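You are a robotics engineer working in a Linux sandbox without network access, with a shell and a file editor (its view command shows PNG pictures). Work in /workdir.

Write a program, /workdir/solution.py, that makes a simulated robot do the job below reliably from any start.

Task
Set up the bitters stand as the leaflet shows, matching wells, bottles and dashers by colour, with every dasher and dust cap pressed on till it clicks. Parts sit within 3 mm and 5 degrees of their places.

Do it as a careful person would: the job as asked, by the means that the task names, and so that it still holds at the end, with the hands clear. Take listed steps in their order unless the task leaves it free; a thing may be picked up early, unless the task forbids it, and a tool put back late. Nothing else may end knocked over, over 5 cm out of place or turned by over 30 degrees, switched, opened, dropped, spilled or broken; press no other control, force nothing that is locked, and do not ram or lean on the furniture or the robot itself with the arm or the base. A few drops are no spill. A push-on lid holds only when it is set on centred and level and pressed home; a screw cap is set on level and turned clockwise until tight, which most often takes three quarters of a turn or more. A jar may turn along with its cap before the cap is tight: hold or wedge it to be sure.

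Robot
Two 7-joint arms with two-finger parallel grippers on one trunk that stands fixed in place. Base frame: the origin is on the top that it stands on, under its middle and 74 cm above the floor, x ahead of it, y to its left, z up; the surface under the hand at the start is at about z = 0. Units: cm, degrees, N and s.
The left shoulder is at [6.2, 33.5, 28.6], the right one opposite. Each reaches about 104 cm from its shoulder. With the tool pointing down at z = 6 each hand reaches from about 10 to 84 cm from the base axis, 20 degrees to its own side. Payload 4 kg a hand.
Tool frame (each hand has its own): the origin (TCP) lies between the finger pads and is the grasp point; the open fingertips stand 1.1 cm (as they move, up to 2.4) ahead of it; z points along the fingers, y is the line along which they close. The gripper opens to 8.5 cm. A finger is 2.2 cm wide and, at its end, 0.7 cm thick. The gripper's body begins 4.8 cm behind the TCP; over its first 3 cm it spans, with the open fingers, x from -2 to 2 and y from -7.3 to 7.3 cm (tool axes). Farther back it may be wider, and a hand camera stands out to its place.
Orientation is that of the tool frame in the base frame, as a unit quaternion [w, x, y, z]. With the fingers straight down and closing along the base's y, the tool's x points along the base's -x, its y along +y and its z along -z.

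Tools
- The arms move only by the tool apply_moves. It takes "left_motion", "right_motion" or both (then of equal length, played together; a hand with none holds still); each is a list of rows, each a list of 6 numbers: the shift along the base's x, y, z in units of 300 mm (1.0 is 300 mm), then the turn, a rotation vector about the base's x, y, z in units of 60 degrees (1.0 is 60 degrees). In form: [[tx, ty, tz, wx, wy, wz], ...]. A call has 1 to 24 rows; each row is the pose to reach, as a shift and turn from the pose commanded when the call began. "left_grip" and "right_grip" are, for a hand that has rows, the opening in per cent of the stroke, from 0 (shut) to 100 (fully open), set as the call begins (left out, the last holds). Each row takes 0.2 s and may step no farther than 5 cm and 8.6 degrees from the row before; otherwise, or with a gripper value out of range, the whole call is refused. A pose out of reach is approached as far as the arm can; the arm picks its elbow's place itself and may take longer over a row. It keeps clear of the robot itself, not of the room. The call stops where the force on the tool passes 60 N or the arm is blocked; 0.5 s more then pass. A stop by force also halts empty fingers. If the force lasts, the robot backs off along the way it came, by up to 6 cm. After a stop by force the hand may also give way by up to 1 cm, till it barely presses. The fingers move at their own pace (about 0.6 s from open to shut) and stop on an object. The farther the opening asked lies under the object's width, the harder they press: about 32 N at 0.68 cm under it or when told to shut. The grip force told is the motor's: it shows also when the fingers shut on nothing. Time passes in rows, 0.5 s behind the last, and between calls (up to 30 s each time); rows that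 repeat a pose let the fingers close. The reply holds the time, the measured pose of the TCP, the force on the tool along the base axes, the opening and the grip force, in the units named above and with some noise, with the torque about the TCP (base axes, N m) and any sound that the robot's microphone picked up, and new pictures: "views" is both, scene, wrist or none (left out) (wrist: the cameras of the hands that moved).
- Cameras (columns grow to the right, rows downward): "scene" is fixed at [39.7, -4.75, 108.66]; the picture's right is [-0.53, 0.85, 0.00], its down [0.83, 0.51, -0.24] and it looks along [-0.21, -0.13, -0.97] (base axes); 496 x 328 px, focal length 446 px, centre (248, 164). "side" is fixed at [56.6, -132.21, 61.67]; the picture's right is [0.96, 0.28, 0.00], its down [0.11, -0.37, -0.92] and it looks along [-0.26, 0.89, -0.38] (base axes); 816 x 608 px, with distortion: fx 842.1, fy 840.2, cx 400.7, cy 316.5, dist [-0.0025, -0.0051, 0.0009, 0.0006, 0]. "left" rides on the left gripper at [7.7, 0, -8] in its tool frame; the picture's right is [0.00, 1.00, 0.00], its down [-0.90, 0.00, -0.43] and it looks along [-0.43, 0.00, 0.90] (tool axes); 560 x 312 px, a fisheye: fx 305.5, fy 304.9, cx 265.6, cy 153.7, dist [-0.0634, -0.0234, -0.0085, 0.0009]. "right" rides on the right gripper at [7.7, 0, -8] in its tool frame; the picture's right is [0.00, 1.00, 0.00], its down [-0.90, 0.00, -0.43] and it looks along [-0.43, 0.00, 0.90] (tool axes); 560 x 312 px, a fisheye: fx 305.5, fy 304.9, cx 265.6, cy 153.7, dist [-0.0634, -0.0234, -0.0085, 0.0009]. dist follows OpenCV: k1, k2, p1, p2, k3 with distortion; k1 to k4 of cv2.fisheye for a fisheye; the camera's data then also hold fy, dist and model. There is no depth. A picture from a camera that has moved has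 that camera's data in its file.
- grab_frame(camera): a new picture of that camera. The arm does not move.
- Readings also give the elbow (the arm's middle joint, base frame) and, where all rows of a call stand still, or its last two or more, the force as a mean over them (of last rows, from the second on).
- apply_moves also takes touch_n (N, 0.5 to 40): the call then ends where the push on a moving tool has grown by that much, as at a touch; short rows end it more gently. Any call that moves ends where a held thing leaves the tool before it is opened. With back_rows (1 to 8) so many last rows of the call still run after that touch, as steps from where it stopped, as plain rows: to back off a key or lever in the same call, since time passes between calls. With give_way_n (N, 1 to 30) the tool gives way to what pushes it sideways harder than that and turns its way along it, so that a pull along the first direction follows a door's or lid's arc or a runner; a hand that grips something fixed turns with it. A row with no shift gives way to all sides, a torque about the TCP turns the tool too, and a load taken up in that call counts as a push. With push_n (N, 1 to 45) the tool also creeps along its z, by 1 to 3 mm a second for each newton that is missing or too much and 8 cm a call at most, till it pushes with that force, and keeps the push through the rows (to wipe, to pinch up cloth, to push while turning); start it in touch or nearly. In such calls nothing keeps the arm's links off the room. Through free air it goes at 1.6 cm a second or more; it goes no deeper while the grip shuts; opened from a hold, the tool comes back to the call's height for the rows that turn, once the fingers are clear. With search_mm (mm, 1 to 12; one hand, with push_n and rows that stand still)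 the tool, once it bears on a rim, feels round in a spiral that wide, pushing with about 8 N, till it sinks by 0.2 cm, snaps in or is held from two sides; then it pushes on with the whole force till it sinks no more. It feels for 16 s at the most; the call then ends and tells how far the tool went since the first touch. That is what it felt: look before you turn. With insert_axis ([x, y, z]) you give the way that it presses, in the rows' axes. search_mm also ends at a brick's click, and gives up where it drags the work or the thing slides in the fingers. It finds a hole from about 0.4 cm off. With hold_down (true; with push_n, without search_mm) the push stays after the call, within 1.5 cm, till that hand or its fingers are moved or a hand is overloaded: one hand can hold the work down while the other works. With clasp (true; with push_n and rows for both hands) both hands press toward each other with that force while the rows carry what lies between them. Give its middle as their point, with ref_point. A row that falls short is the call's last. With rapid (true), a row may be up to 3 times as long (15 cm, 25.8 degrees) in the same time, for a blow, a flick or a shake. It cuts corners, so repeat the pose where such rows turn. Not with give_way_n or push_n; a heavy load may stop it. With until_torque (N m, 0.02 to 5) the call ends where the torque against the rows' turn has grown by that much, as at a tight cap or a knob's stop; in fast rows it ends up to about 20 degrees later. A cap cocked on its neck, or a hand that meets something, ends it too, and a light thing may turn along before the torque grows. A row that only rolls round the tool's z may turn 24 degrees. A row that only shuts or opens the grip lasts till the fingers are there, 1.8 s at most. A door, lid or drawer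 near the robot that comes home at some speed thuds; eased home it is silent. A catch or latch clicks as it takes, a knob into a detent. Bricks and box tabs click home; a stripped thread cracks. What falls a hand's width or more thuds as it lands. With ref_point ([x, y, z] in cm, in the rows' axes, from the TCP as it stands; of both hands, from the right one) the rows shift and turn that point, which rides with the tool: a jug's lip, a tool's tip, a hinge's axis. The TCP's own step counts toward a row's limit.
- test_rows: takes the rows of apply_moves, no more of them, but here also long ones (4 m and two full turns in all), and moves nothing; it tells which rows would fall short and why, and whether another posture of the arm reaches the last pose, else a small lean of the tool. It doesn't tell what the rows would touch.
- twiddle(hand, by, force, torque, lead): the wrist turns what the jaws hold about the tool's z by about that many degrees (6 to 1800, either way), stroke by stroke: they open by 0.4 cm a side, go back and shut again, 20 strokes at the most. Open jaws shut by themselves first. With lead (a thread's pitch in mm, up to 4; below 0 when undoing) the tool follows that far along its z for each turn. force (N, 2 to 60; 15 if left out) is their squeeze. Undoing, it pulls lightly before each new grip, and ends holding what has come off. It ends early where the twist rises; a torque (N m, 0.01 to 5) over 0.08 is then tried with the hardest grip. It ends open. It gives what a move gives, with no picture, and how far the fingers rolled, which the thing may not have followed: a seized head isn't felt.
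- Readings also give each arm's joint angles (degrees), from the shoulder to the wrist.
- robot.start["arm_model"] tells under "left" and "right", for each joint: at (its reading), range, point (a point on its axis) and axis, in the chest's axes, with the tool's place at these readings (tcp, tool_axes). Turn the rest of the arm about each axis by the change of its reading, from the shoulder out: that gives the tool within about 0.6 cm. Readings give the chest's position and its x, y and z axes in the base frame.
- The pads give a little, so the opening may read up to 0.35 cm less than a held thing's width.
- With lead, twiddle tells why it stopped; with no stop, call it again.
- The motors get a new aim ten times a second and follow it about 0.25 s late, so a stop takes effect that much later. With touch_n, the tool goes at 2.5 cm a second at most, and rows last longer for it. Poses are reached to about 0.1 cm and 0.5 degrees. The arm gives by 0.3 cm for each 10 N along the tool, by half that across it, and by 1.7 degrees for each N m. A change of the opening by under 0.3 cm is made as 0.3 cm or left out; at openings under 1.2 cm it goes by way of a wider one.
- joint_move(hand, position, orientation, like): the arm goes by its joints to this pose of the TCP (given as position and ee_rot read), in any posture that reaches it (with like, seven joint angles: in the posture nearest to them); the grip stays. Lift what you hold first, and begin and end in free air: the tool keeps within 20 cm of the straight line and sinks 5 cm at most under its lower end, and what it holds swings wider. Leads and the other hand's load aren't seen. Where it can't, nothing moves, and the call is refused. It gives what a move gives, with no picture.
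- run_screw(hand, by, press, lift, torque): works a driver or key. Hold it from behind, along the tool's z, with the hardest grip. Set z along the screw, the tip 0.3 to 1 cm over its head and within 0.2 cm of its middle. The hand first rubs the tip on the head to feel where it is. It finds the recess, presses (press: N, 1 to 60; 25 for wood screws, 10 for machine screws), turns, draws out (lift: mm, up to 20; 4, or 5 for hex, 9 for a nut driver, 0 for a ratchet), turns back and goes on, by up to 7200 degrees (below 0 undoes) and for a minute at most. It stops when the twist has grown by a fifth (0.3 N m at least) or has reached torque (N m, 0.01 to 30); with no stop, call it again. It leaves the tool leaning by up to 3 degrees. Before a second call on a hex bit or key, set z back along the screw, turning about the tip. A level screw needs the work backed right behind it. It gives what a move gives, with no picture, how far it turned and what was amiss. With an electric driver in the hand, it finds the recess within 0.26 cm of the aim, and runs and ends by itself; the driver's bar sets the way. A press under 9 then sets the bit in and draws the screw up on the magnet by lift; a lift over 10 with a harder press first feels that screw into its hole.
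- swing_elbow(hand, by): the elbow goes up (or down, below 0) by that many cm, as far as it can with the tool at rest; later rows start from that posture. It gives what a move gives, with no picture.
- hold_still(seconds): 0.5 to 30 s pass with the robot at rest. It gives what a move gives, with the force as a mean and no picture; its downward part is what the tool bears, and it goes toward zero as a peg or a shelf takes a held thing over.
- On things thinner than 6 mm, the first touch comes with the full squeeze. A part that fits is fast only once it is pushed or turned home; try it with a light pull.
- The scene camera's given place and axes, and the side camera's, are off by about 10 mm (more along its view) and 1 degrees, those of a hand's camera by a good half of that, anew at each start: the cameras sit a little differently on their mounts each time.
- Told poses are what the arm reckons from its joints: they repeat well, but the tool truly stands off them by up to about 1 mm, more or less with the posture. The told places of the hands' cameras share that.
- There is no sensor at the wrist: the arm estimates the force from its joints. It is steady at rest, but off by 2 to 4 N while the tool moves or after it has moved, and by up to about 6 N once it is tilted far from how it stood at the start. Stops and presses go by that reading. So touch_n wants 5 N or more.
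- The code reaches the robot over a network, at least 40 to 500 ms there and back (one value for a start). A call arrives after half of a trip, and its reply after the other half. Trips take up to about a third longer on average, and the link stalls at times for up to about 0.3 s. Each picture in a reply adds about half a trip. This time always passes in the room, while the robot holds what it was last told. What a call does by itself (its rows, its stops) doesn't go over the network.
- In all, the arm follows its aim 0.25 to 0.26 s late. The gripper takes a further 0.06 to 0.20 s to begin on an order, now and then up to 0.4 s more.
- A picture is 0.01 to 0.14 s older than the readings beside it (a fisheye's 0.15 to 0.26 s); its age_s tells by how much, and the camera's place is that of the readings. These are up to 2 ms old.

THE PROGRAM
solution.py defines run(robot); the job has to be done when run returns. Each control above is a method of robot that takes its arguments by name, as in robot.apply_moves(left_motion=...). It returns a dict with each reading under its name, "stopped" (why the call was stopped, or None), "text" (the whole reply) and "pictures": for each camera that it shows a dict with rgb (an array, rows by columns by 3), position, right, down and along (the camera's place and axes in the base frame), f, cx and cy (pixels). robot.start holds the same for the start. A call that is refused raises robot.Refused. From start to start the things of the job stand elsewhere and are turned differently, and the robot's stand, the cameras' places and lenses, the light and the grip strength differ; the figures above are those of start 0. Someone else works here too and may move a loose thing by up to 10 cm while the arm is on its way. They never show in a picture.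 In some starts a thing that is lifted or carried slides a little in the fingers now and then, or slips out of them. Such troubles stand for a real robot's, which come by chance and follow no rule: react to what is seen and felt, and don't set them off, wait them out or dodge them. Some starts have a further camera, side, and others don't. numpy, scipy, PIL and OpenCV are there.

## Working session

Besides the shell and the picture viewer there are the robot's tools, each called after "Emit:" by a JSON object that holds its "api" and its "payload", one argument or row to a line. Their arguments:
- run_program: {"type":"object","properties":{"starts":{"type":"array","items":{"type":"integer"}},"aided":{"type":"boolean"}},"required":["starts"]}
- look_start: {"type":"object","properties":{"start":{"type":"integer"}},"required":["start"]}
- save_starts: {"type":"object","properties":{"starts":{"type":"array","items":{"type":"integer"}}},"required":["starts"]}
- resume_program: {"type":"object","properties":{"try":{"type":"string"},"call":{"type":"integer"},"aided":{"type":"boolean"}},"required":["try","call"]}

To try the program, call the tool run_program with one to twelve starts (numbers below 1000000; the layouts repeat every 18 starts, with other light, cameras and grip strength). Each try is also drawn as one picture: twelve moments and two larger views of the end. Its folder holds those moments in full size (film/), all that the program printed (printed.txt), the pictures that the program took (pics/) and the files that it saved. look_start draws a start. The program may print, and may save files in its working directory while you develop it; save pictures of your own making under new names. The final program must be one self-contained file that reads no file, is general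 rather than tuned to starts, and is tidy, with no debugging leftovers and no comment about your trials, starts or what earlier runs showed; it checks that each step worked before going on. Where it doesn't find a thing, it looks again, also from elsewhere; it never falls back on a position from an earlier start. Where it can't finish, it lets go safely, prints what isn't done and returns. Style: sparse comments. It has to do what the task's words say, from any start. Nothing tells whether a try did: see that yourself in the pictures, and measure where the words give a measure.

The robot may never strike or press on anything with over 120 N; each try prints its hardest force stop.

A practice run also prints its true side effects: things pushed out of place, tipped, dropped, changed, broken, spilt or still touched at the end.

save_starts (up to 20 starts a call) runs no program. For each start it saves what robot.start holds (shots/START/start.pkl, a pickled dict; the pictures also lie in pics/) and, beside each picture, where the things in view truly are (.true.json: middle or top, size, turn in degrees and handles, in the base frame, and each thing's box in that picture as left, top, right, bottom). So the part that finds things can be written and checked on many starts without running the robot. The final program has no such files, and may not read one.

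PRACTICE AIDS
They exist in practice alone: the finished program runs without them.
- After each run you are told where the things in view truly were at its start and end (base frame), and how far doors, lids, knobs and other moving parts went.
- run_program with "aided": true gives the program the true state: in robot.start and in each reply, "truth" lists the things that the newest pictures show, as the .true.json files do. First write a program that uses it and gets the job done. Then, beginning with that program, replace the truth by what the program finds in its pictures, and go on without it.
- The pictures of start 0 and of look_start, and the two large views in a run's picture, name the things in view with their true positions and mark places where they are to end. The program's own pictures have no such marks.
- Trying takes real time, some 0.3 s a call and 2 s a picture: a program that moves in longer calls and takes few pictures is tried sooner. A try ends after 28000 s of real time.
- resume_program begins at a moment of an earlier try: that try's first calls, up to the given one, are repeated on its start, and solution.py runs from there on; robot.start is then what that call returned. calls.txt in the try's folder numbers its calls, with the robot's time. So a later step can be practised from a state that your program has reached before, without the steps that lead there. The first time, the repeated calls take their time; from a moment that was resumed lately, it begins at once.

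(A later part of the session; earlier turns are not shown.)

```bash
cd /workdir && cat src/45_routes.py src/50_plans.py src/55_eyes.py
```

```text
class Router:
    """Finds a way for an arm to a goal that keeps clear of everything."""

    def __init__(self, room, arm, goal, opening):
        self.arm, self.ends = arm, np.array([arm.pose, goal])
        self.gaps = partial(room.gaps, arm, balls=room.obstacles(arm, parked=False), opening=opening, load=arm.load)
        self.end_gaps = self.gaps(self.ends)
        self.least_slack = min(arm.slack(self.ends).min(), 0) - 4
        self.random = np.random.default_rng(0)

    def free(self, path, wanted):
        """Which poses keep a wanted gap; near the ends, a little less than these have will do."""
        away = length((path[:, None] - self.ends) * [1, 1, 1, 0.1, 0.1])
        needs = np.minimum((self.end_gaps - 0.15 + 0.25 * away).min(1), wanted)
        return (self.arm.slack(path) > self.least_slack) & (self.gaps(path) >= needs)

    def passable(self, chain, wanted=0.8):
        return self.free(between(chain, 1.5), wanted).all()

    def exit(self, end, height):
        """A pose at a height with a free way to one of the ends, straight over it or back along the tool."""
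        pose = self.ends[end]
        back = drawn_back(pose, max(height - pose[2], 0) / max(np.cos(np.radians(pose[4])), 0.5))
        tops = [self.arm.lifted(top, height) for top in (pose, back)]
        return next((top for top in tops if self.passable([pose, top], min(self.end_gaps[end], 0.4) - 0.25)), None)

    def arc(self, a, b):
        """From one pose to another with the wrist swinging round the shoulder."""
        arm, t = self.arm, np.linspace(0, 1, 13)
        poses = a + t[:, None] * (b - a)
        ends = arm.wrist(np.array([a, b])) - arm.shoulder
        azimuth, radius, height = (np.interp(t, [0, 1], v) for v in (bearing(ends), length(ends[:, :2]), ends[:, 2]))
        wrist = arm.shoulder + radius[:, None] * heading(azimuth) + height[:, None] * UP
        poses[:, :3] = wrist + arm.hand * attitude(poses)[..., 2]
        return poses

    def grow(self, tree, aim):
        """Lengthen a tree's nearest branch toward a pose; gives that branch."""
        branch = min(tree, key=lambda branch: length((branch[-1] - aim) * [1, 1, 1, 0.3, 0.3]))
        path = between([branch[-1], aim], 1.5)
        count = np.argmin(np.r_[self.free(path, 0.8), False])
        if count == len(path) or count > 3:
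            branch = branch + [aim if count == len(path) else path[count - 3]]
            tree.append(branch)
        return branch

    def wander(self, a, b):
        """A chain of poses from one to another, where two random trees that grow from them meet."""
        trees, spine = ([[a]], [[b]]), self.arc(a, b)
        for turn in [1, -1] * 40:
            aim = self.random.choice(spine) + self.random.normal([0, 0, 4, 0, 0], [12, 12, 8, 50, 20])
            aim[2] = max(aim[2], min(a[2], b[2]))
            one, other = trees[::turn]
            first = self.grow(one, aim)
            second = self.grow(other, first[-1])
            if second[-1] is first[-1]:
                rest, chain = (first + second[-2::-1])[::turn][1:], [a]
                while rest:
                    skip = next((i for i in range(len(rest) - 1, 0, -1) if self.passable([chain[-1], rest[i]])), 0)
                    chain, rest = chain + [rest[skip]], rest[skip + 1:]
                return chain
        return None

    def crossings(self, floor):
        """Chains of poses between two exits, the lowest and plainest first."""
        start, goal = self.ends[:, 2]
        low = max(floor, goal if self.arm.load else min(start, goal))
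        heights = sorted({low, max(low, start), max(low, goal), *np.arange(np.ceil(low) + 1.5, 46, 2.5)})
        exit_at = cache(self.exit)
        for wanted, height in itertools.product((2.0, 0.8), heights):
            a, b = exit_at(0, height), exit_at(1, height)
            if a is not None and b is not None:
                yield from (chain for chain in ([a, b], self.arc(a, b)) if self.passable(chain, wanted))
        for height in (low + 6, low, low + 12, low):
            a, b = (next((top for h in (height, low, low - 5, low - 10) if (top := exit_at(end, h)) is not None),
                         self.ends[end]) for end in (0, 1))
            if chain := self.wander(a, b):
                yield chain

    def legs(self, floor):
        """The way up, across and down."""
        for chain in itertools.islice(self.crossings(floor), 12):
            legs = [self.ends[0], chain[0]], chain, [chain[-1], self.ends[1]]
            if self.arm.can_follow(np.vstack([between(leg, 3.0) for leg in legs])):
                return legs
        raise NoWay(f"there is no free way for the {self.arm.name} arm")
def grasp_poses(part, poses):
    """Poses with the given yaws and tilts at which the pads take a part, the fingertips just clear of the ground."""
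    poses, kind = np.array(poses, float), part.kind
    axes = attitude(poses)
    endwise = abs(axes[..., 1] @ part.axis) > 0.7
    depth = kind.depth + endwise * (fingertip(kind.height) - FINGERTIP)
    poses[..., :3] = part.at(np.where(endwise, kind.height / 2, kind.hold)) - depth[..., None] * axes[..., 2]
    tilt = np.radians(poses[..., 4])
    lowest = poses[..., 2] - FINGERTIP * np.cos(tilt) - 1.1 * abs(np.sin(tilt))
    raised = np.maximum(BLOCK[2] * part.in_block + 0.2 - lowest, 0)
    poses[..., 2] += raised
    return poses, raised


def in_hand(part, tcp, axes):
    return replace(part, foot=(part.foot - tcp) @ axes, axis=part.axis @ axes)


def upright_tilt(load):
    return 90 if load.endwise else np.degrees(np.arctan2(load.axis[0], -load.axis[2]))


def set_poses(load, spot, yaws, lying=False):
    """Poses at which a load stands with its foot on a spot, or lies there."""
    tilt = upright_tilt(load)
    poses = grid([0], [0], [0], np.atleast_1d(yaws), [tilt - 90 * np.sign(tilt) * lying])
    poses[:, :3] = (spot + load.kind.radius * UP - attitude(poses) @ load.centre if lying
                    else spot - attitude(poses) @ load.foot)
    return poses


@dataclass
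class Grasp:
    arm: Arm
    part: Part
    pose: np.ndarray
    start: np.ndarray  # where the approach begins
    opening: float
    load: Part
    merit: float


class Planner:
    """Chooses how to take parts and where to put them."""

    def __init__(self, room):
        self.room = room
        self.tried = []  # grasps that were used before

    def merit(self, arm, path, balls, opening):
        """How good it is to work at the first pose of a path; below 0: it can't be done."""
        slack = arm.slack(path).min()
        gap = self.room.gaps(arm, path, balls, opening).min() if slack > 0 else -1
        if gap < -0.1:
            return -1.0
        return 3 + np.interp(gap, [-0.1, 0.5, 1.5], [-1, 1.2, 2]) + min(slack / 12, 1) - abs(path[0, 3] - arm.pose[3]) / 1000

    def grasps(self, arm, part, most_tilt=60):
        """The ways in which an arm can take a part, the best first."""
        yaws = np.arange(0, 360, 15 if not part.lying else 180 if part.kind is BOTTLE else 90)
        poses = grid([0], [0], [0], yaws + part.lying * bearing(part.axis), np.arange(-most_tilt, most_tilt + 1, 15))
        poses, raised = grasp_poses(part, poses)
        poses = arm.unwound(poses[raised < (0.85 if part.kind is CAP else 0.7)])
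        balls, grasps = self.room.obstacles(arm, [part]), []
        for pose in poses[arm.slack(poses) > 0]:
            level = pose if part.lying else np.r_[pose[:4], min(pose[4], 0)]  # keeps the part's side in view
            start = arm.lifted(drawn_back(level, max(19.5 - pose[2], 8)))
            path = np.vstack([[drawn_back(pose, by) for by in (0, 1.5, 3)], np.linspace(drawn_back(pose, 6), start, 4),
                              [shifted(pose, by * UP) for by in (3, 6)]])
            load = in_hand(part, pose[:3], attitude(pose))
            cost = max(pose[4] / 10, -pose[4] / 20) if part.upright else abs(pose[4]) / 90 + 2 * load.endwise
            cost += sum(1.5 for old in self.tried if old.arm is arm and (abs(old.pose - pose) < [2, 2, 2, 35, 5]).all())
            for spare in (2.2, 1.3, 0.7):
                merit = self.merit(arm, path, balls, load.width + spare)
                if merit > 0:
                    grasps.append(Grasp(arm, part, pose, start, load.width + spare, load, merit + spare / 2 - cost))
                if merit > 5:
                    break
        return sorted(grasps, key=lambda grasp: -grasp.merit)

    def placing(self, arm, load, spot, skip=(), rise=9.0, lying=False):
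        """The poses, best first, at which an arm can put a load on a spot, and their merits."""
        poses = arm.unwound(set_poses(load, spot, np.arange(0, 360, 15), lying))
        paths = poses[:, None] + np.outer(np.linspace(0, rise, 4), [0, 0, 1, 0, 0])
        balls = self.room.obstacles(arm, skip)
        merits = np.array([self.merit(arm, path, balls, load.width + 1.6) for path in paths])
        order = np.argsort(-merits)[:(merits > 0).sum()]
        return poses[order], merits[order]

    def fittings(self, part, seat, under, busy):
        """Grasps with which a part can be brought to its seat, the best first."""
        found = []
        for arm in self.room.arms if part.upright else ():
            ends = {}
            for grasp in self.grasps(arm, part, 30):
                if grasp.pose[4] not in ends:
                    ends[grasp.pose[4]] = self.placing(arm, grasp.load, seat, [part, *under])[1].max(initial=-1)
                if ends[grasp.pose[4]] > 0:
                    found.append(replace(grasp, merit=grasp.merit + ends[grasp.pose[4]] / 2 + 1.0 * (arm is busy)))
        return sorted(found, key=lambda grasp: -grasp.merit)

    def free_spots(self, near, skip=()):
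        """Spots of the table with much room round them, the best first."""
        spots = self.room.bare
        clear = gap_to(self.room.obstacles(skip=skip), spots)
        merits = np.minimum(clear, 10) - 0.1 * length(spots[:, :2] - near[:2]) - 0.1 * length(spots[:, :2] - self.room.stand[:2])
        chosen = []
        for i in np.argsort(-merits):
            if clear[i] > 4 and all(length(spots[i] - other) > 7 for other in chosen):
                chosen.append(spots[i])
                yield spots[i]

    def shift(self, part, wanted):
        """Grasps, spots and yaws (for laying it) that bring a part to where it is as wanted, or can be stood up."""
        grasps = sorted((grasp for arm in self.room.arms for grasp in self.grasps(arm, part)),
                        key=lambda grasp: -grasp.merit)
        kinds = list({(g.arm, g.pose[4], g.load.endwise, round(upright_tilt(g.load))): g for g in reversed(grasps)}.values())
        kinds.sort(key=lambda grasp: -grasp.merit)
        spots = list(itertools.islice(self.free_spots(part.centre, [part]), 36))
        for spot in spots:
            ways = [g for g in kinds if abs(upright_tilt(g.load)) < MOST_TILT
                    and len(self.placing(g.arm, g.load, spot, [part])[0]) > 2]
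            if ways and self.suppose(part, replace(part, foot=spot, axis=UP), wanted):
                yield from ((grasp, spot, None) for grasp in ways)
        kinds = [g for g in kinds if not part.upright and abs(abs(upright_tilt(g.load)) - 90) < MOST_TILT]
        for spot, grasp in itertools.product(spots[:16], kinds[:3]):
            for pose in self.placing(grasp.arm, grasp.load, spot, [part], lying=True)[0][::2]:
                axes = attitude(pose)
                laid = replace(part, foot=pose[:3] + axes @ grasp.load.foot, axis=axes @ grasp.load.axis)
                if self.suppose(part, laid, self.can_stand_up):
                    yield grasp, spot, pose[3]

    def can_stand_up(self, part):
        return any(abs(upright_tilt(grasp.load)) < 50 and grasp.merit > 5
                   for arm in self.room.arms for grasp in self.grasps(arm, part))

    def suppose(self, part, moved, test):
        """What a test says of a part if it were moved."""
        parts = self.room.parts
        self.room.parts = [moved if p is part else p for p in parts]
        try:
            return test(moved)
        finally:
            self.room.parts = parts
class Eyes:
    """Keeps the room up to date from the hands' pictures."""

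    def __init__(self, robot, room):
        self.robot, self.room = robot, room

    def look(self, arm):
        return Picture(arm, self.robot.grab_frame(camera=arm.name)["pictures"][arm.name])

    def find_fixtures(self, pictures):
        """Tells whether the stand and the leaflet are known now."""
        room = self.room
        room.veil(pictures)
        room.stand = find_stand(pictures)
        room.leaflet = None if room.stand is None else find_leaflet(pictures, room.stand)
        if room.leaflet is not None:
            room.wall = find_wall(pictures, room.leaflet)
            room.settle_arms()
        return room.leaflet is not None

    def track_stand(self, pictures, guess=None, arm=None):
        """Bring the stand's place up to date; tells whether it is about where it was thought to be."""
        room = self.room
        room.veil(pictures, stand=False)
        stand, agreement = fit_stand(pictures, room.stand if guess is None else guess, arm)
        if agreement and agreement > 0.5:
            room.stand = stand
            for (kind, colour), part in room.home.items():
                if length((part.foot - room.well(colour))[:2]) > 0.4:
                    part.foot = room.seat(kind, colour)
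        return agreement is None or agreement > 0.5

    def score(self, pictures, part):
        self.room.veil(pictures, [part])
        return likeness(pictures, part, part.foot[None], part.axis[None])[0]

    def shows(self, pictures, part):
        """Whether a part is in its seat; None if that is out of view."""
        score = self.score(pictures, part)
        agreement = fit_part(pictures, part, [0.15, 0.15, 0.08])[1]
        LOG("check", part, round(score, 2), round(agreement, 2))  # dev
        return score + agreement > part.kind.match if agreement else None

    def check_stand(self, pictures):
        """Bring the record of what sits on the stand in line with the pictures; tells whether it was right."""
        room, before = self.room, dict(self.room.home)
        for colour in COLOURS:
            for part in room.stack(colour)[::-1]:
                if self.shows(pictures, part) in (True, None):
                    break
                room.parts.remove(room.home.pop((part.kind, colour)))
            for kind in KINDS[len(room.stack(colour)):]:
                part = Part(kind, "black" if kind is CAP else colour, room.seat(kind, colour))
                if not self.shows(pictures, part):
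                    break
                room.parts.append(part)
                room.home[kind, colour] = part
        return room.home == before

    def take_stock(self, pictures):
        """Find all parts afresh; tells whether none is missing."""
        room = self.room
        room.parts, room.block = list(room.home.values()), None
        if not self.track_stand(pictures):
            room.parts = []
            room.veil(pictures, stand=False)
            self.track_stand(pictures, find_stand(pictures))
            room.parts = list(room.home.values())
        self.check_stand(pictures)
        for kind in (BOTTLE, DASHER):
            balls = room.veil(pictures)
            for colour in room.wanting(kind):
                room.parts += find_parts(pictures, kind, colour, balls)
        room.veil(pictures)
        dashers = [part for part in room.loose(DASHER) if part.upright]
        room.block = find_block(pictures, [part for part in dashers if part.in_block])
        for part in dashers if room.block is not None else ():
            off = length((placed(room.block, np.outer(HOLES, [1, 0, 0])) - part.foot)[:, :2]).min()
            part.foot[2] = DASHER.rests[int(off < 1.5)]
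            room.veil(pictures, [part])
            part.foot = fit_part(pictures, part, [0.3, 0.3, 0.01])[0].foot
        room.parts += find_parts(pictures, CAP, "black", room.veil(pictures), len(room.wanting(CAP)))
        room.bare, room.clutter = survey_table(pictures, room.veil(pictures))
        LOG("stock", len(room.parts), *(f"\n    {p} {p.foot.round(1)} {p.axis.round(1)}" for p in room.loose()))  # dev
        return len(room.parts) == len(KINDS) * len(COLOURS)

    def track(self, pictures, part, reach=0.0):
        """Bring a part's place up to date; tells whether it is still about there."""
        found, score = part, self.score(pictures, part)
        if reach:
            found, score = settle(pictures, part, reach, 8)
        doubt = [0.3, 0.3, 0.06] if reach else [0.15, 0.15, 0.08]
        fitted, agreement = fit_part(pictures, found, doubt, UP, 4 * part.lying)
        LOG("track", part, (fitted.foot - part.foot).round(2), round(score, 2), round(agreement, 2))  # dev
        if score + agreement < 0.72:
            return False
        found = fitted if agreement > 0.3 else found
        part.foot, part.axis = found.foot, found.axis
        return True

    def check_load(self, picture):
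        """Bring the place of a part in the fingers up to date; it may have slid down there."""
        arm, part = picture.arm, picture.arm.carried()
        picture.cover(np.zeros((0, 4)))
        fits = [fit_part([picture], replace(part, foot=part.foot - slide * UP), [0.08, 0.08, 0.15 if slide else 0.08])
                for slide in np.arange(0, part.kind.slide, 0.3)]
        found, agreement = max(fits, key=lambda fit: fit[1] + 0.13 * (fit is fits[0]))
        load = in_hand(found, arm.tcp, arm.axes)
        LOG("load", (load.foot - arm.load.foot).round(2), round(upright_tilt(load) - upright_tilt(arm.load), 1), round(agreement, 2), arm.opening)  # dev
        if agreement > 0.3:
            arm.load = load

    def is_bare(self, picture, spot):
        self.room.veil([picture])
        index, seen = picture.locate(spot + grid(np.arange(-3, 3.1, 0.5), np.arange(-3, 3.1, 0.5), [0]))
        return (picture.maps["brown"][index][seen] < 0.2).sum() < 0.3 * seen.sum() + 5
```

```bash
cd /workdir && cat src/60_job.py src/90_dev.py src/95_dev_scenario.py; cat resume.txt; cat off.py dev.py
```

```text
class Job:
    def __init__(self, robot):
        self.arms = [Arm(robot, name) for name in ("left", "right")]
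        self.room = Room(self.arms)
        self.eyes, self.planner = Eyes(robot, self.room), Planner(self.room)
        self.busy = None  # the arm at work; the other one is in its berth
        self.calibrated = False
        self.rounds = 0

    def travel(self, arm, goal, floor=19.0, opening=None):
        width = arm.opening if opening is None else opening
        for leg in Router(self.room, arm, goal, width).legs(floor):
            if np.ptp(leg, axis=0).max() > 0.02:
                arm.follow(between(leg, 3.2 if arm.load else 4.4), grip=opening)
                opening = None
        if opening is not None:
            arm.grip(opening)

    def park(self, arm):
        if length(self.room.berths[arm][:3] - arm.pose[:3]) > 5:
            with contextlib.suppress(NoWay):
                self.travel(arm, self.room.berths[arm])

    def use(self, arm):
        self.park(self.arms[arm is self.arms[0]])
        self.busy = arm

    def views(self, arm, poses):
        """Pictures from those of some poses that the arm can get to."""
        pictures = []
        for pose in poses:
            pose = arm.lifted(arm.unwound(pose))
            if arm.slack(pose) > 0 and self.room.gaps(arm, pose[None], self.room.obstacles(arm), STROKE)[0] > 1.5:
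                self.use(arm)
                with contextlib.suppress(NoWay):
                    self.travel(arm, pose, opening=STROKE)
                    pictures.append(self.eyes.look(arm))
        return pictures

    def first_look(self):
        """Turn each hand round above the table, to find the stand and the leaflet."""
        pictures = [self.eyes.look(arm) for arm in self.arms]
        for arm in self.arms:
            arm.move(arm.lifted(shifted(arm.pose, [-6 * (0 < self.rounds < 3), 0, 0]), 37))
            arm.untangle()
        for tilt, turns in ((0, [45, 135, 225, 315]), (15, [90, 180, 270])):
            for arm in self.arms:
                azimuth = arm.azimuth(arm.pose)
                for turn in turns[::1 if arm.pose[3] - azimuth < 180 else -1]:
                    arm.move(np.r_[arm.pose[:3], azimuth + turn, tilt])
                    pictures.append(self.eyes.look(arm))
                arm.gain = wood_gain([p.data["rgb"] for p in pictures if p.arm is arm])
            if self.eyes.find_fixtures(pictures):
                return pictures
        self.rounds += 1
        raise Trouble("the stand and its leaflet are not to be seen")

    def over_stand(self, arm, shots):
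        stand = self.room.stand
        azimuth = bearing(np.r_[stand[:2], 0] - arm.shoulder)
        return [np.r_[placed(stand, [[along, 0, height]])[0], azimuth + turn, 0] for along, height, turn in shots]

    def over_table(self, arm, spread=(1, 1)):
        """Poses that show the arm's side of the table, other ones each time."""
        side = np.sign(arm.shoulder[1])
        shift = [5 * np.sin(self.rounds * 2.0), 8 * np.sin(self.rounds * 1.3), 0, 50 * self.rounds, 0]
        poses = np.array([(52, 20, 36, 200, 0), (38, 24, 34, 180, 0), (38, 28, 32, 270, 0), (28, 6, 30, 120, 0)])
        return (poses + shift) * [spread[0], spread[1] * side, 1, side, 1]

    def calibrate(self, pictures):
        """Fit each hand's camera to the stand's rings, seen from all round."""
        shots = [(0, 24, 40), (5, 18, 110), (-5, 24, 180), (-5, 18, 250), (5, 24, 320)]
        for arm in self.arms[::-1]:
            pictures += self.views(arm, [*self.over_table(arm), *self.over_stand(arm, shots)])
            if not self.eyes.track_stand([p for p in pictures if p.arm is arm], arm=arm):
                raise Trouble(f"the {arm.name} camera cannot be fitted to the stand")
        self.calibrated = True
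        return pictures

    def survey(self, pictures):
        """Look round, farther afield each time, till all parts are found."""
        for spread in ((1, 1), (1.2, 1.9), (0.6, 0.5)):
            if pictures and self.eyes.take_stock(pictures):
                return
            self.rounds += 1
            for arm in sorted(self.arms, key=lambda arm: arm is not self.busy):
                over_stand = self.over_stand(arm, [(0, 27, 90 + 70 * self.rounds)])
                pictures += self.views(arm, [*self.over_table(arm, spread), *over_stand])
        self.eyes.take_stock(pictures)

    def approach(self, grasps):
        """Go to the start of the first of some grasps that the arm has a way to."""
        for grasp in grasps[:30:5]:
            self.planner.tried.append(grasp)
            self.use(grasp.arm)
            with contextlib.suppress(NoWay):
                self.travel(grasp.arm, grasp.start, opening=grasp.opening)
                if grasp.arm.can_follow(between([grasp.start, drawn_back(grasp.pose, 6), grasp.pose], 3.0)):
                    return grasp
        raise Trouble(f"there is no way to the {grasps[0].part}")

    def pick(self, grasps):
        """Take a part up; gives the arm that has it."""
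        grasp = self.approach(grasps)
        arm, part = grasp.arm, grasp.part
        LOG("pick", part, arm.name, grasp.pose.round(1), round(grasp.opening, 1), round(grasp.merit, 1))  # dev
        pictures = [self.eyes.look(arm)]
        if not self.eyes.track(pictures, part, 0.9):
            raise Trouble(f"the {part} is no longer where it was")

        def aim():
            turn = (bearing(part.axis) - grasp.pose[3] + 45) % 90 - 45 if part.lying else 0
            return grasp_poses(part, grasp.pose + [0, 0, 0, turn, 0])[0]

        above = 0.7 * (part.balls()[:, 2].max() - aim()[2]) + 4.5
        arm.move(drawn_back(aim(), max(above, 3)))
        if arm.lower(aim(), 9, 0.45):
            raise Trouble(f"the fingers met something on their way to the {part}")
        pictures.append(self.eyes.look(arm))
        if not self.eyes.track(pictures, part):
            raise Trouble(f"the {part} is not between the fingers")
        if abs(aim() - arm.pose)[:3].max() > 0.08:
            arm.move(aim(), 0.3)
        load = in_hand(part, arm.tcp, arm.axes)
        arm.grip(0, pressing=True)
        LOG("grip", arm.opening, arm.read("gripper_force"), load.foot.round(2))  # dev
        if abs(arm.opening - load.width) > 0.25:
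            arm.grip(grasp.opening, pressing=True)
            raise Trouble(f"the fingers did not close on the {part}")
        arm.load = load if load.endwise else replace(load, foot=load.foot * [1, 0, 1], axis=unit(load.axis * [1, 0, 1]))
        self.room.parts.remove(part)
        arm.move(shifted(arm.pose, 2.5 * UP), 1.0)
        return arm

    def carry(self, arm, poses, rise):
        """Bring the load over the first of some poses that the arm has a way to."""
        for pose in poses[:12:2]:
            with contextlib.suppress(NoWay):
                self.travel(arm, shifted(pose, rise * UP), floor=0)
                if arm.can_follow(between([arm.pose, pose], 3.0)):
                    return pose
        raise NoWay(f"there is no way to carry the {arm.load}")

    def release(self, arm):
        """Open the fingers and lift them off the part."""
        part, width, arm.load = arm.carried(), arm.load.width, None
        self.room.parts.append(part)
        arm.grip(width + 1.6, pressing=True)
        arm.move(shifted(arm.pose, (6 if part.kind is DASHER else 4) * UP), 1.5)
        return part

    def set_down(self, arm, spot, yaw=None):
        """Stand the load on a spot, or lay it there with the tool at a yaw."""
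        lying = yaw is not None
        poses = self.planner.placing(arm, arm.load, spot, lying=lying)[0]
        if lying:
            poses = poses[np.argsort(abs((poses[:, 3] - yaw + 180) % 360 - 180))]
        yaw = self.carry(arm, poses, 3)[3]
        picture = self.eyes.look(arm)
        self.eyes.check_load(picture)
        if not self.eyes.is_bare(picture, spot):
            raise NoWay(f"the spot for the {arm.load} is not free")
        pose = set_poses(arm.load, spot, yaw, lying)[0]
        arm.move(shifted(pose, 1.2 * UP), 1.0)
        if not arm.lower(shifted(pose, -1.0 * UP), 5, 0.08):
            raise Trouble(f"the {arm.load} did not come to rest")
        LOG("set down", arm.tcp[2] - pose[2], arm.push())  # dev
        arm.move(shifted(arm.pose, 0.02 * UP), pressing=True)
        part = self.release(arm)
        part.axis = unit(part.axis * [1, 1, 0]) if lying else UP
        part.foot[2] = part.kind.radius * lying

    def put_away(self, arm):
        """Set the load down wherever there is room."""
        ways = [None, arm.pose[3]] if abs(upright_tilt(arm.load)) < MOST_TILT else [arm.pose[3]]
        for yaw, spot in itertools.product(ways, itertools.islice(self.planner.free_spots(arm.tcp), 8)):
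            with contextlib.suppress(NoWay):
                return self.set_down(arm, spot, yaw)
        raise Trouble(f"there is no room for the {arm.load}")

    def target(self, pictures, kind, colour):
        """Where a part's foot is to go, from a look at what takes it."""
        under = self.room.stack(colour)[-1:]
        if not any(self.eyes.track(pictures, part) for part in under) and not self.eyes.track_stand(pictures):
            raise Trouble("the stand is no longer where it was")
        return np.r_[under[0].foot[:2], kind.seat] if under else self.room.seat(kind, colour)

    def insert(self, arm, colour):
        """Bring the load to its seat, press it home and let go."""
        room, kind = self.room, arm.load.kind
        poses = self.planner.placing(arm, arm.load, room.seat(kind, colour), room.stack(colour))[0]
        yaw = self.carry(arm, poses, kind.entry + 5.5)[3]
        pictures = []
        for rise in (0.9, 0.6):
            pictures.append(self.eyes.look(arm))
            self.eyes.check_load(pictures[-1])
            pose = set_poses(arm.load, self.target(pictures, kind, colour), yaw)[0]
            arm.move(shifted(pose, (kind.entry + rise) * UP), 1.5)
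        room.pressed.discard((kind, colour))
        arm.clicks = 0
        self.feel_in(arm, pose)
        if kind is not BOTTLE and self.press(arm, (20, 23, 26)):
            room.pressed.add((kind, colour))
        arm.move(shifted(arm.pose, 0.025 * max(arm.push(), 0) * UP), pressing=True)
        room.home[kind, colour] = part = self.release(arm)
        part.foot[2], part.axis = kind.seat, UP
        if not self.eyes.track([self.eyes.look(arm)], part):
            raise Trouble(f"the {part} does not show in its seat")

    def feel_in(self, arm, pose):
        """Lower the load into its seat; where it lands on the rim, try round about."""
        kind = arm.load.kind
        rings = [r * 1.3 * kind.play * heading(pose[3] + np.arange(0, 360, 60 / r)) for r in (1, 2, 3)]
        for hop in np.vstack([0 * UP, *rings]):
            aim = shifted(pose, hop)
            if hop.any():
                arm.move(shifted(arm.pose, 0.35 * UP), pressing=True)
                arm.move(np.r_[aim[:2], arm.pose[2:]])
            touched = arm.lower(shifted(aim, -1.2 * UP), 6, 0.11)
            LOG("feel", hop[:2].round(2), "dz", round(arm.tcp[2] - pose[2], 2), arm.read("contact_force"), (arm.tcp - aim[:3])[:2].round(2))  # dev
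            if not touched:
                break
            if arm.tcp[2] - pose[2] < kind.entry - 0.55:
                return
        arm.move(shifted(pose, (kind.entry + 2) * UP), 1.0)
        raise Trouble(f"the {arm.load} did not go in")

    def press(self, arm, forces):
        """Push down with one force after the other, till it clicks; tells whether it did."""
        for force in forces:
            if not arm.clicks:
                start = np.r_[arm.pose[:2], arm.aim[2], arm.pose[3:]]
                goal = shifted(start, -(0.08 + 0.035 * max(force - arm.push(), 0)) * UP)
                arm.follow(np.linspace(start, goal, 6)[1:], pressing=True)
                LOG("press", force, arm.read("contact_force"), arm.tcp[2], arm.clicks)  # dev
        return arm.clicks > 0

    def press_home(self, seat):
        """Press on the top of a part that sits loose in its seat, with the shut fingertips."""
        part = self.room.home[seat]
        below_tips = replace(part, foot=(FINGERTIP + part.kind.height) * UP, axis=-UP)
        for arm in sorted(self.arms, key=lambda arm: arm is not self.busy):
            for pose in self.planner.placing(arm, below_tips, part.foot, self.room.stack(seat[1]))[0][:1]:
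                self.use(arm)
                self.travel(arm, shifted(pose, 4 * UP), opening=3.0)
                self.eyes.track([self.eyes.look(arm)], part)
                pose[:2] = part.foot[:2]
                arm.move(shifted(pose, 1.2 * UP), 0.5, grip=0)
                arm.clicks = 0
                touched = arm.lower(shifted(pose, -0.6 * UP), 7, 0.12)
                clicked = touched and self.press(arm, (22, 28, 34))
                arm.move(shifted(pose, 3 * UP), 1.0)
                if not touched:
                    raise Trouble(f"the {part} is not there to be pressed")
                if not clicked:
                    print(f"The {part} was pressed firmly, but no click was heard.")
                return self.room.pressed.add(seat)
        raise Trouble(f"the {part} is out of reach")

    def shift(self, part, wanted):
        """Move a part to a free spot, if there is a way to."""
        for grasp, spot, yaw in self.planner.shift(part, wanted):
            LOG("shift", part, spot, yaw)  # dev
            self.set_down(self.pick([grasp]), spot, yaw)
            return True
        return False

    def fittings(self, part, colour):
        return self.planner.fittings(part, self.room.seat(part.kind, colour), self.room.stack(colour), self.busy)

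    def step(self, kind):
        """Fit one part of a kind, or else make way for that."""
        room = self.room
        pairs = [(part, room.wanting(kind)[0] if kind is CAP else part.colour) for part in room.loose(kind)]
        if not pairs:
            raise Trouble(f"a {kind.name} is missing")
        ways = [(grasps, colour) for part, colour in pairs if (grasps := self.fittings(part, colour))]
        if ways:
            grasps, colour = max(ways, key=lambda way: way[0][0].merit)
            if grasps[0].merit > 5 or len(ways) == len(pairs):
                return self.insert(self.pick(grasps), colour)
        for part, colour in pairs:
            if self.shift(part, lambda moved: self.fittings(moved, colour)):
                return
        for other in room.loose():
            if any(0 < length(other.centre - part.centre) < 12 for part, _ in pairs) and self.shift(other, bool):
                return
        raise Trouble(f"no {kind.name} is within reach")

    def recover(self):
        """Put down what is in the fingers and take the hands up."""
        for arm in self.arms:
            arm.reply = arm.robot.hold_still(seconds=1)
            arm.sync()
            arm.lift_elbow()
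            if arm.load and arm.opening > SHUT:
                self.put_away(arm)
< truncated lines 298-308 >
...idle = self.room, 0
        while room.unpressed() or any(map(room.wanting, KINDS)):
            fitted = len(room.home)
            if room.unpressed():
                self.press_home(room.unpressed()[0])
            else:
                self.step(next(filter(room.wanting, KINDS)))
            idle = idle + 1 if len(room.home) == fitted else 0
            if idle > MOST_SHIFTS:
                raise Trouble("moving the parts about does not help")
        pictures = self.views(self.busy, self.over_stand(self.busy, [(0, 30, 90), (0, 30, 180), (0, 30, 270)]))
        if pictures and not (self.eyes.track_stand(pictures) and self.eyes.check_stand(pictures)):
            raise Trouble("the stand does not look as it should")

    def work(self):
        setbacks = most = 0
        while setbacks < MOST_SETBACKS:
            try:
                self.prepare()
                return self.assemble()
            except Trouble as trouble:
                print(f"Setback: {trouble}.")
                setbacks = 1 if len(self.room.home) > most else setbacks + 1
                most = max(most, len(self.room.home))
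                for arm in self.arms:
                    arm.sync()

    def finish(self):
        """Let go, get the hands clear and tell what is left to do."""
        for arm in self.arms if self.calibrated else ():
            with contextlib.suppress(Trouble):
                if arm.load:
                    self.recover()
            with contextlib.suppress(Trouble):
                if arm.load:
                    arm.lower(np.r_[arm.pose[:2], FINGERTIP, arm.pose[3:]], 6, 0.4)
                    self.release(arm)
                self.park(arm)
        for kind in KINDS:
            for colour in self.room.wanting(kind):
                print(f"Not done: the {kind.name} for the {colour} well.")
        for kind, colour in self.room.unpressed():
            print(f"Not done: the {kind.name} on the {colour} bottle is not pressed home.")


def run(robot):
    job = Job(robot)
    job.work()
    job.finish()
import pickle, time, traceback, os, glob, copy
np.set_printoptions(precision=2, suppress=True, linewidth=200)
class Spy:
    def __init__(s, robot):
        s.r, s.n, s.t, s.Refused = robot, 0, 0.0, robot.Refused
        s.start = robot.start
    def __getattr__(s, name):
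        f = getattr(s.r, name)
        def call(**k):
            s.n += 1
            r = f(**k); s.t = r.get("t", s.t)
            odd = [l for l in r["text"].splitlines() if l.startswith("heard") or "leant" in l]
            if name == "apply_moves" and JOB.room.wall is not None:
                for a in JOB.arms:
                    d = JOB.room.wall[1] - np.dot(r[a.name + "_elbow"], JOB.room.wall[0])
                    if d < 3 and a.name + "_motion" in k: LOG("elbow near wall", a.name, r[a.name + "_elbow"], round(d, 1))
            if r.get("stopped") and "as much as was asked" not in r["stopped"]: odd.append(r["stopped"])
            if odd and name != "test_rows": LOG(name, *odd)
            if name == "test_rows" and "fall short" in r["text"]: LOG("test_rows", r["text"][:150].replace("\n", " "))
            return r
        return call
def LOG(*a):
    with open("log.txt", "a") as f: _print(f"[{SPY.n} {SPY.t:.0f}s]", *a, file=f)
_print = print
def print(*a):
    _print(f"[{SPY.n}]", *a); LOG("PRINT", *a)
def _state(job):
    r = job.room
    parts = [(p.kind.name, p.colour, p.foot, p.axis, next((c for (k, c), q in r.home.items() if q is p), None)) for p in r.parts]
    return dict(stand=r.stand, block=r.block, leaflet=r.leaflet, wall=r.wall, clutter=r.clutter, bare=r.bare, parts=parts,
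                arms=[(a.mount, a.gain) for a in job.arms], busy=job.busy and job.busy.name, model=SPY.start["arm_model"], t=SPY.t, n=SPY.n)
_step, _look, _run = Job.step, Eyes.look, run
def step(job, kind):
    pickle.dump(_state(job), open(f"state_{SPY.n:04d}.pkl", "wb")); t0 = time.process_time()
    _step(job, kind)
Job.step = step
def look(eyes, arm):
    p = _look(eyes, arm); pickle.dump((_state(JOB), arm.opening, arm.load and (arm.load.kind.name, arm.load.colour, arm.load.foot, arm.load.axis)), open(f"pics/{SPY.n:03d}.pkl" if os.path.isdir("pics") else f"look_{SPY.n:03d}.pkl", "wb"))
    return p
Eyes.look = look
_init = Job.__init__
def init(job, robot):
    global JOB; JOB = job; _init(job, robot)
Job.__init__ = init
def run(robot):
    global SPY; SPY = Spy(robot); t0 = time.time()
    if robot.start["t"] > 1:
        st = pickle.load(open(open("/workdir/resume.txt").read().strip(), "rb")); SPY.n = st["n"]
        SPY.start = dict(SPY.hold_still(seconds=0.5), arm_model=st["model"])
        _prepare = Job.prepare
        def prepare(job):
            if job.calibrated: return _prepare(job)
            job.calibrated = True
            r = job.room; K = {k.name: k for k in KINDS}
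            for k in "stand block leaflet wall clutter bare".split(): setattr(r, k, st[k])
            for kind, colour, foot, axis, well in st["parts"]:
                r.parts.append(Part(K[kind], colour, foot, axis))
                if well: r.home[K[kind], well] = r.parts[-1]; r.pressed.add((K[kind], well))
            for a, (m, g) in zip(job.arms, st["arms"]):
                a.mount, a.gain = m, g
                if a.name == st["busy"]: job.busy = a
            r.settle_arms()
        Job.prepare = prepare
    try: _run(SPY)
    except Exception as e:
        print("CRASH", repr(e), [(f.name, f.lineno) for f in traceback.extract_tb(e.__traceback__)][-5:]); LOG(traceback.format_exc())
    print(f"end: home {len(JOB.room.home)}, sim {SPY.t:.0f}s real {time.time() - t0:.0f}s cpu {time.process_time():.0f}s")
def assemble(job):
    room = job.room
    caps = sorted(room.loose(CAP), key=lambda p: -max([g.merit for a in job.arms for g in job.planner.grasps(a, p, 30)] + [0]))
    part = caps[0]; others = caps[1:]
    part.foot, part.axis = part.at(2.1), -UP
    for _ in range(4):
        if part.upright: break
        if not job.shift(part, lambda moved: any(job.planner.grasps(a, moved, 30) for a in job.arms)): print("no shift"); return
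        part = next(p for p in room.loose(CAP) if p not in others); LOG("now", part.foot, part.axis)
    for tilt in (0, -15, -30, 0):
        G = sorted((g for a in job.arms for g in job.planner.grasps(a, part, 30) if g.pose[4] == tilt), key=lambda g: -g.merit - (g.arm is job.busy))
        if not G: continue
        g = job.approach(G); arm = g.arm
        job.eyes.track([job.eyes.look(arm)], part, 0.9)
        aim = grasp_poses(part, g.pose)[0]
        arm.move(drawn_back(aim, 4)); job.eyes.look(arm); arm.lower(aim, 9, 0.45)
        job.eyes.track([job.eyes.look(arm)], part); LOG("SAMPLE")
        arm.move(drawn_back(aim, 5))
Job.assemble = assemble
/workdir/runs/019_start39/state_0132.pkl
"offline helpers: recorded runs"
import sys, glob, pickle, os, importlib, types, time
import numpy as np, cv2
from dev import load, tile, save
np.set_printoptions(precision=2,suppress=True,linewidth=200)
def lib():
    m=types.ModuleType('S'); sys.modules['S']=m
    for f in sorted(glob.glob('/workdir/src/*.py')):
        if 'dev' not in os.path.basename(f): exec(compile(open(f).read(),f,'exec'),m.__dict__)
    return m
RUNS={int(d.split('start')[1]):d for d in glob.glob('/workdir/runs/01[456]_start*')}
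def raw(d):
    fs=sorted(f for f in glob.glob(d+'/pics/*.png') if f.endswith(('left.png','right.png')))
    return [(int(os.path.basename(f).split('_')[0]),'left' if 'left' in os.path.basename(f) else 'right',load(f)) for f in fs]
def things(d): return pickle.load(open(d+'/truth.pkl','rb'))
class FakeArm:
    def __init__(s,name): s.name=name; s.mount=np.zeros(6); s.gain=None; s.opening=8.5; s.load=None; s.shoulder=np.array([6.2,33.5 if name=='left' else -33.5,28.6])
_c,_s=np.cos(np.radians(25.3)),np.sin(np.radians(25.3))
def camtool():
    st=pickle.load(open('/workdir/shots/0/start.pkl','rb')); p=st['pictures']['right']
    from scipy.spatial.transform import Rotation as R
    A=R.from_quat(np.roll(st['right_ee_rot'],-1)).as_matrix()
    return np.array([p['right'],p['down'],p['along']])@A,(np.array(p['position'])-st['right_position'])@A
CT=camtool()
def pictures(S,d):
    arms={n:FakeArm(n) for n in('left','right')}; out=[]; R=raw(d)
    for n,a in arms.items(): a.gain=S.wood_gain([p['rgb'] for k,c,p in R if c==n][:5])
    for k,c,p in R:
        a=arms[c]; told=np.array([p['right'],p['down'],p['along']]); a.axes=told.T@CT[0]; a.tcp=p['position']-a.axes@CT[1]
        q=S.Picture(a,p); q.n=k; out.append(q.cover(np.zeros((0,4))))
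    return arms,out
def true_parts(S,T):
    out=[]
    for t in T:
        n=t['name']; c=np.array(t['centre'],float)
        k=S.BOTTLE if 'bottle' in n else S.DASHER if 'dasher' in n else S.CAP if n=='dust cap' else None
        if k is None: continue
        h={'bottle':13.5,'dasher':5.9,'dust cap':2.1}[k.name]/2
        ax=S.UP.copy() if t['tilt']<30 else S.heading(t['yaw']+90)
        p=S.Part(k,n.split()[0] if k is not S.CAP else 'black',c-h*ax,ax)
        if p.upright: p.foot[2]=t['foot_top_z'][0]
        if not any(q.kind is k and S.length(q.foot-p.foot)<.5 for q in out): out.append(p)
    return out
def place(T,n):
    t=[t for t in T if t['name']==n]
    return np.r_[t[0]['centre'][:2],t[0]['yaw']] if t else None
def calibrated(S,s):
    M=pickle.load(open('/workdir/mounts.pkl','rb')); arms,P=pictures(S,RUNS[s])
    for n,a in arms.items(): a.mount=M[s][n]
    return arms,P,things(RUNS[s])
def crop(p,c,r,size=140,marks=()):
    uv=p.project(np.array(c)); k=size/2/(r*305/np.linalg.norm(c-p.position))
    A=np.array([[k,0,size/2-k*uv[0]],[0,k,size/2-k*uv[1]]]); im=cv2.warpAffine(np.clip(p.rgb*1.2,0,255).astype('u1'),A,(size,size),flags=cv2.INTER_CUBIC)
    for pts,col in marks:
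        for q in np.atleast_2d(pts): cv2.circle(im,tuple((A@[*q,1]*8).round().astype(int)),4,col,-1,cv2.LINE_AA,3)
    return im
def phase_a(P): return [p for a in {p.arm for p in P} for p in [q for q in P if q.arm is a][:5]]
def rundir(r): return glob.glob(f'/workdir/runs/{r}*')[0]
def room_of(S,st,start=None):
    class R: pass
    r=R(); r.start=dict(pickle.load(open('/workdir/shots/0/start.pkl','rb')),arm_model=st['model']); arms=[S.Arm(r,n) for n in('left','right')]
    room=S.Room(arms); K={k.name:k for k in S.KINDS}
    for k in "stand block leaflet wall clutter bare".split(): setattr(room,k,st[k])
    for kind,colour,foot,axis,well in st['parts']:
        room.parts.append(S.Part(K[kind],colour,foot,axis))
        if well: room.home[K[kind],well]=room.parts[-1]
    for a,(m,g) in zip(arms,st['arms']): a.mount,a.gain=m,g
    if room.wall is not None: room.settle_arms()
    return room,arms
def looks(d): return sorted(int(os.path.basename(f)[:-4]) for f in glob.glob(d+'/pics/*.pkl'))
def look(S,r,n):
    "picture and room at look n of run r"
    d=rundir(r); k=looks(d).index(n)
    fs=sorted((f for f in glob.glob(d+'/pics/*.png') if not os.path.basename(f).startswith('000')),key=lambda f:int(os.path.basename(f).split('_')[0]))
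    p=load(fs[k]); name='left' if 'left' in os.path.basename(fs[k]) else 'right'
    st,opening,ld=pickle.load(open(f'{d}/pics/{n:03d}.pkl','rb')); room,arms=room_of(S,st)
    a=FakeArm(name); a.mount,a.gain=st['arms'][name=='right']; a.opening=opening
    told=np.array([p['right'],p['down'],p['along']]); a.axes=told.T@CT[0]; a.tcp=p['position']-a.axes@CT[1]
    if ld:
        a.load=S.Part({k.name:k for k in S.KINDS}[ld[0]],*ld[1:]); a.carried=lambda:S.replace(a.load,foot=a.tcp+a.axes@a.load.foot,axis=a.axes@a.load.axis)
    return S.Picture(a,p),room
def setpose(S,arm,pose):
    from scipy.spatial.transform import Rotation as R
    arm.pose=arm.unwound(pose); arm.reply=dict(arm.reply); arm.reply[arm.name+'_position']=arm.pose[:3]; arm.reply[arm.name+'_elbow']=arm.elbow(arm.pose)
    arm.reply[arm.name+'_ee_rot']=np.roll(R.from_matrix(S.attitude(arm.pose)).as_quat(),1); arm.can_follow=lambda p:True
def state_before(r,n):
    f=[f for f in sorted(glob.glob(rundir(r)+'/state_*.pkl')) if int(f[-8:-4])<=n][-1]; return pickle.load(open(f,'rb'))
import numpy as np, json, cv2, pickle, glob
from scipy.spatial.transform import Rotation as Ro
np.set_printoptions(precision=3,suppress=True,linewidth=200)
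def load(f):
    d=json.load(open(f.replace('.png','.json'))); d={k:(np.array(v) if isinstance(v,list) else v) for k,v in d.items()}
    d['rgb']=cv2.imread(f)[...,::-1].copy(); return d
def proj(p,P):
    P=np.asarray(P,float)-p['position']; x,y,z=P@p['right'],P@p['down'],P@p['along']
    k=p.get('dist')
    if p.get('model')=='fisheye':
        r=np.hypot(x,y)+1e-9; t=np.arctan2(r,z); t2=t*t; s=t*(1+t2*(k[0]+t2*(k[1]+t2*(k[2]+t2*k[3]))))/r; a,b=x*s,y*s
    else:
        a,b=x/z,y/z
        if k is not None:
            r=a*a+b*b; s=1+r*(k[0]+r*(k[1]+r*k[4])); a,b=a*s+2*k[2]*a*b+k[3]*(r+2*a*a),b*s+k[2]*(r+2*b*b)+2*k[3]*a*b
    return np.stack([p['cx']+p['f']*a,p['cy']+p.get('fy',p['f'])*b],-1)
def truth(s):
    T={}
    for f in glob.glob(f'/workdir/shots/{s}/pics/*.true.json'):
        for t in json.load(open(f))['things']: T[(t['name'],tuple(t['centre']))]=t
    return list(T.values())
def plane(p,c,w,z0,z1,ppc=60,grid=1):
    "picture resampled on the vertical plane through c facing the camera"
    d=np.array(c[:2])-p['position'][:2]; d/=np.linalg.norm(d); u=np.array([d[1],-d[0],0])
    U,Z=np.meshgrid(np.arange(-w,w,1/ppc),np.arange(z1,z0,-1/ppc))
    uv=proj(p,np.array([c[0],c[1],0])+U[...,None]*u+Z[...,None]*np.array([0,0,1.])).astype('f4')
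    im=cv2.remap(p['rgb'],uv[...,0],uv[...,1],cv2.INTER_CUBIC)
    im=(255*(im/255.)**0.7).astype('u1'); o=im.copy()
    for z in np.arange(np.ceil(z0),z1,grid):
        y=int((z1-z)*ppc); cv2.line(o,(0,y),(im.shape[1],y),(0,255,255),1); cv2.putText(im,'%g'%z,(2,y),0,.45,(255,255,255),1)
    for x in np.arange(-np.floor(w),w,grid): cv2.line(o,(int((x+w)*ppc),0),(int((x+w)*ppc),im.shape[0]),(0,255,255),1)
    return cv2.addWeighted(im,.75,o,.25,0)
def save(im,f='a'): cv2.imwrite(f'/workdir/v/{f}.png',np.ascontiguousarray(im[...,::-1]))
def tile(ims,n):
    h=max(i.shape[0] for i in ims); w=max(i.shape[1] for i in ims)
    W=np.zeros((h*((len(ims)+n-1)//n),w*n,3),'u1')
    for k,i in enumerate(ims): W[k//n*h:k//n*h+i.shape[0],k%n*w:k%n*w+i.shape[1]]=i
    return W
def top(p,c,yaw,wx,wy,z,ppc=40):
    u=np.array([np.cos(np.radians(yaw)),np.sin(np.radians(yaw)),0]); v=np.array([-u[1],u[0],0])
    U,V=np.meshgrid(np.arange(-wx,wx,1/ppc),np.arange(wy,-wy,-1/ppc))
    uv=proj(p,np.array([c[0],c[1],z])+U[...,None]*u+V[...,None]*v).astype('f4')
    im=cv2.remap(p['rgb'],uv[...,0],uv[...,1],cv2.INTER_CUBIC); o=im.copy()
    for x in np.arange(-np.floor(wx),wx,1): cv2.line(o,(int((x+wx)*ppc),0),(int((x+wx)*ppc),im.shape[0]),(0,255,255),1); cv2.putText(im,'%g'%x,(int((x+wx)*ppc),12),0,.4,(255,255,255),1)
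    for y in np.arange(-np.floor(wy),wy,1): cv2.line(o,(0,int((y+wy)*ppc)),(im.shape[1],int((y+wy)*ppc)),(0,255,255),1)
    return cv2.addWeighted(im,.8,o,.2,0)
```

```bash
cd /workdir && sed -n 248,275p src/60_job.py; rm src/95_dev_scenario.py; python3 build.py; python3 build.py final >/dev/null; cp solution.py /tmp/solution_ctx6_start.py; python3 build.py; cat build.py; ls runs | tail -20; cat runs/029_start41*/printed.txt | head -40
```

```text
                arm.move(shifted(pose, 1.2 * UP), 0.5, grip=0)
                arm.clicks = 0
                touched = arm.lower(shifted(pose, -0.6 * UP), 7, 0.12)
                clicked = touched and self.press(arm, (22, 28, 34))
                arm.move(shifted(pose, 3 * UP), 1.0)
                if not touched:
                    raise Trouble(f"the {part} is not there to be pressed")
                if not clicked:
                    print(f"The {part} was pressed firmly, but no click was heard.")
                return self.room.pressed.add(seat)
        raise Trouble(f"the {part} is out of reach")

    def shift(self, part, wanted):
        """Move a part to a free spot, if there is a way to."""
        for grasp, spot, yaw in self.planner.shift(part, wanted):
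            LOG("shift", part, spot, yaw)  # dev
            self.set_down(self.pick([grasp]), spot, yaw)
            return True
        return False

    def fittings(self, part, colour):
        return self.planner.fittings(part, self.room.seat(part.kind, colour), self.room.stack(colour), self.busy)

    def step(self, kind):
        """Fit one part of a kind, or else make way for that."""
        room = self.room
        pairs = [(part, room.wanting(kind)[0] if kind is CAP else part.colour) for part in room.loose(kind)]
        if not pairs:
import glob,sys,re
dev='final' not in sys.argv
out=[]
for f in sorted(glob.glob('/workdir/src/*.py')):
    if not dev and 'dev' in f.split('/')[-1]: continue
    t=open(f).read()
    if not dev: t=''.join(l for l in t.splitlines(True) if not l.rstrip().endswith('# dev'))
    out.append(t.strip('\n'))
open('/workdir/solution.py','w').write('\n\n\n'.join(out)+'\n')
026_start38
027_start38
028_start36
028_start38
028_start40
028_start41
028_start43
028_start44
028_start46
028_start48
028_start50
028_start53
029_start36
029_start37
029_start39
029_start40
029_start41
029_start44
029_start48
029_start53
[162] Setback: the black dust cap did not come to rest.
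[166] Setback: the right arm did not get there: it fell short.
[176] Setback: the right arm did not get there: stopped in row 4 (right hand): the arm was blocked (hand on something outside); the commanded pose is now the measured one.
[180] Setback: the right arm did not get there: it fell short.
[188] Setback: the right arm did not get there: it fell short.
[193] Setback: the right arm did not get there: stopped in row 2 (right hand): the arm was blocked (hand on something outside); the commanded pose is now the measured one.
[198] Not done: the bottle for the red well.
[198] Not done: the bottle for the green well.
[198] Not done: the bottle for the yellow well.
[198] Not done: the bottle for the purple well.
[198] Not done: the dasher for the red well.
[198] Not done: the dasher for the green well.
[198] Not done: the dasher for the yellow well.
[198] Not done: the dasher for the purple well.
[198] Not done: the dust cap for the red well.
[198] Not done: the dust cap for the green well.
[198] Not done: the dust cap for the yellow well.
[198] Not done: the dust cap for the purple well.
[198] end: home 0, sim 320s real 384s cpu 52s
```

```bash
cd /workdir && cat runs/029_start41*/log.txt | cut -c1-220 | tail -40; ls runs/029_start41*
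```

```text
[170 289s] apply_moves the right wrist leant on something, up to 5 N
[171 290s] apply_moves the right wrist leant on something, up to 8 N
[173 290s] load [-0.02 -0.02  0.01] -0.0 0.93 1.24
[174 292s] apply_moves the right wrist leant on something, up to 23 N
[175 295s] apply_moves the right wrist leant on something, up to 57 N
[176 297s] apply_moves the right wrist leant on something, up to 73 N stopped in row 4 (right hand): the arm was blocked (hand on something outside); the commanded pose is now the measured one
[176 297s] PRINT Setback: the right arm did not get there: stopped in row 4 (right hand): the arm was blocked (hand on something outside); the commanded pose is now the measured one.
[177 298s] hold_still the right wrist leant on something, up to 126 N stopped (right hand): the force on the tool passed its limit at 60 N (the readings are from after the stop); the commanded pose is now the measured on
[178 300s] hold_still the right wrist leant on something, up to 28 N
[180 301s] apply_moves the right wrist leant on something, up to 28 N
[180 301s] PRINT Setback: the right arm did not get there: it fell short.
[181 303s] hold_still the right wrist leant on something, up to 5 N
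[182 304s] hold_still the right wrist leant on something, up to 5 N
[184 306s] apply_moves the right wrist leant on something, up to 5 N
[185 307s] apply_moves the right wrist leant on something, up to 10 N
[187 307s] load [-0.01  0.01  0.01] -0.0 0.93 1.24
[188 309s] apply_moves the right wrist leant on something, up to 53 N
[188 309s] PRINT Setback: the right arm did not get there: it fell short.
[189 310s] hold_still the right wrist leant on something, up to 40 N
[190 312s] hold_still the right wrist leant on something, up to 39 N
[192 313s] apply_moves the right wrist leant on something, up to 39 N
[193 314s] apply_moves the right wrist leant on something, up to 116 N stopped in row 2 (right hand): the arm was blocked (hand on something outside); the commanded pose is now the measured one
[193 314s] PRINT Setback: the right arm did not get there: stopped in row 2 (right hand): the arm was blocked (hand on something outside); the commanded pose is now the measured one.
[194 315s] hold_still the right wrist leant on something, up to 55 N stopped (right hand): the arm was blocked (hand on something outside); the commanded pose is now the measured one
[195 317s] hold_still the right wrist leant on something, up to 11 N
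[197 318s] apply_moves the right wrist leant on something, up to 61 N stopped in row 2 (right hand): the arm was blocked (hand on something outside); the commanded pose is now the measured one
[198 320s] apply_moves the right wrist leant on something, up to 69 N stopped in row 6 (right hand): the arm was blocked (hand on something outside); the commanded pose is now the measured one
[198 320s] PRINT Not done: the bottle for the red well.
[198 320s] PRINT Not done: the bottle for the green well.
[198 320s] PRINT Not done: the bottle for the yellow well.
[198 320s] PRINT Not done: the bottle for the purple well.
[198 320s] PRINT Not done: the dasher for the red well.
[198 320s] PRINT Not done: the dasher for the green well.
[198 320s] PRINT Not done: the dasher for the yellow well.
[198 320s] PRINT Not done: the dasher for the purple well.
[198 320s] PRINT Not done: the dust cap for the red well.
[198 320s] PRINT Not done: the dust cap for the green well.
[198 320s] PRINT Not done: the dust cap for the yellow well.
[198 320s] PRINT Not done: the dust cap for the purple well.
[198 320s] PRINT end: home 0, sim 320s real 384s cpu 52s
calls.txt
film
film.png
log.txt
pics
printed.txt
solution.py
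```

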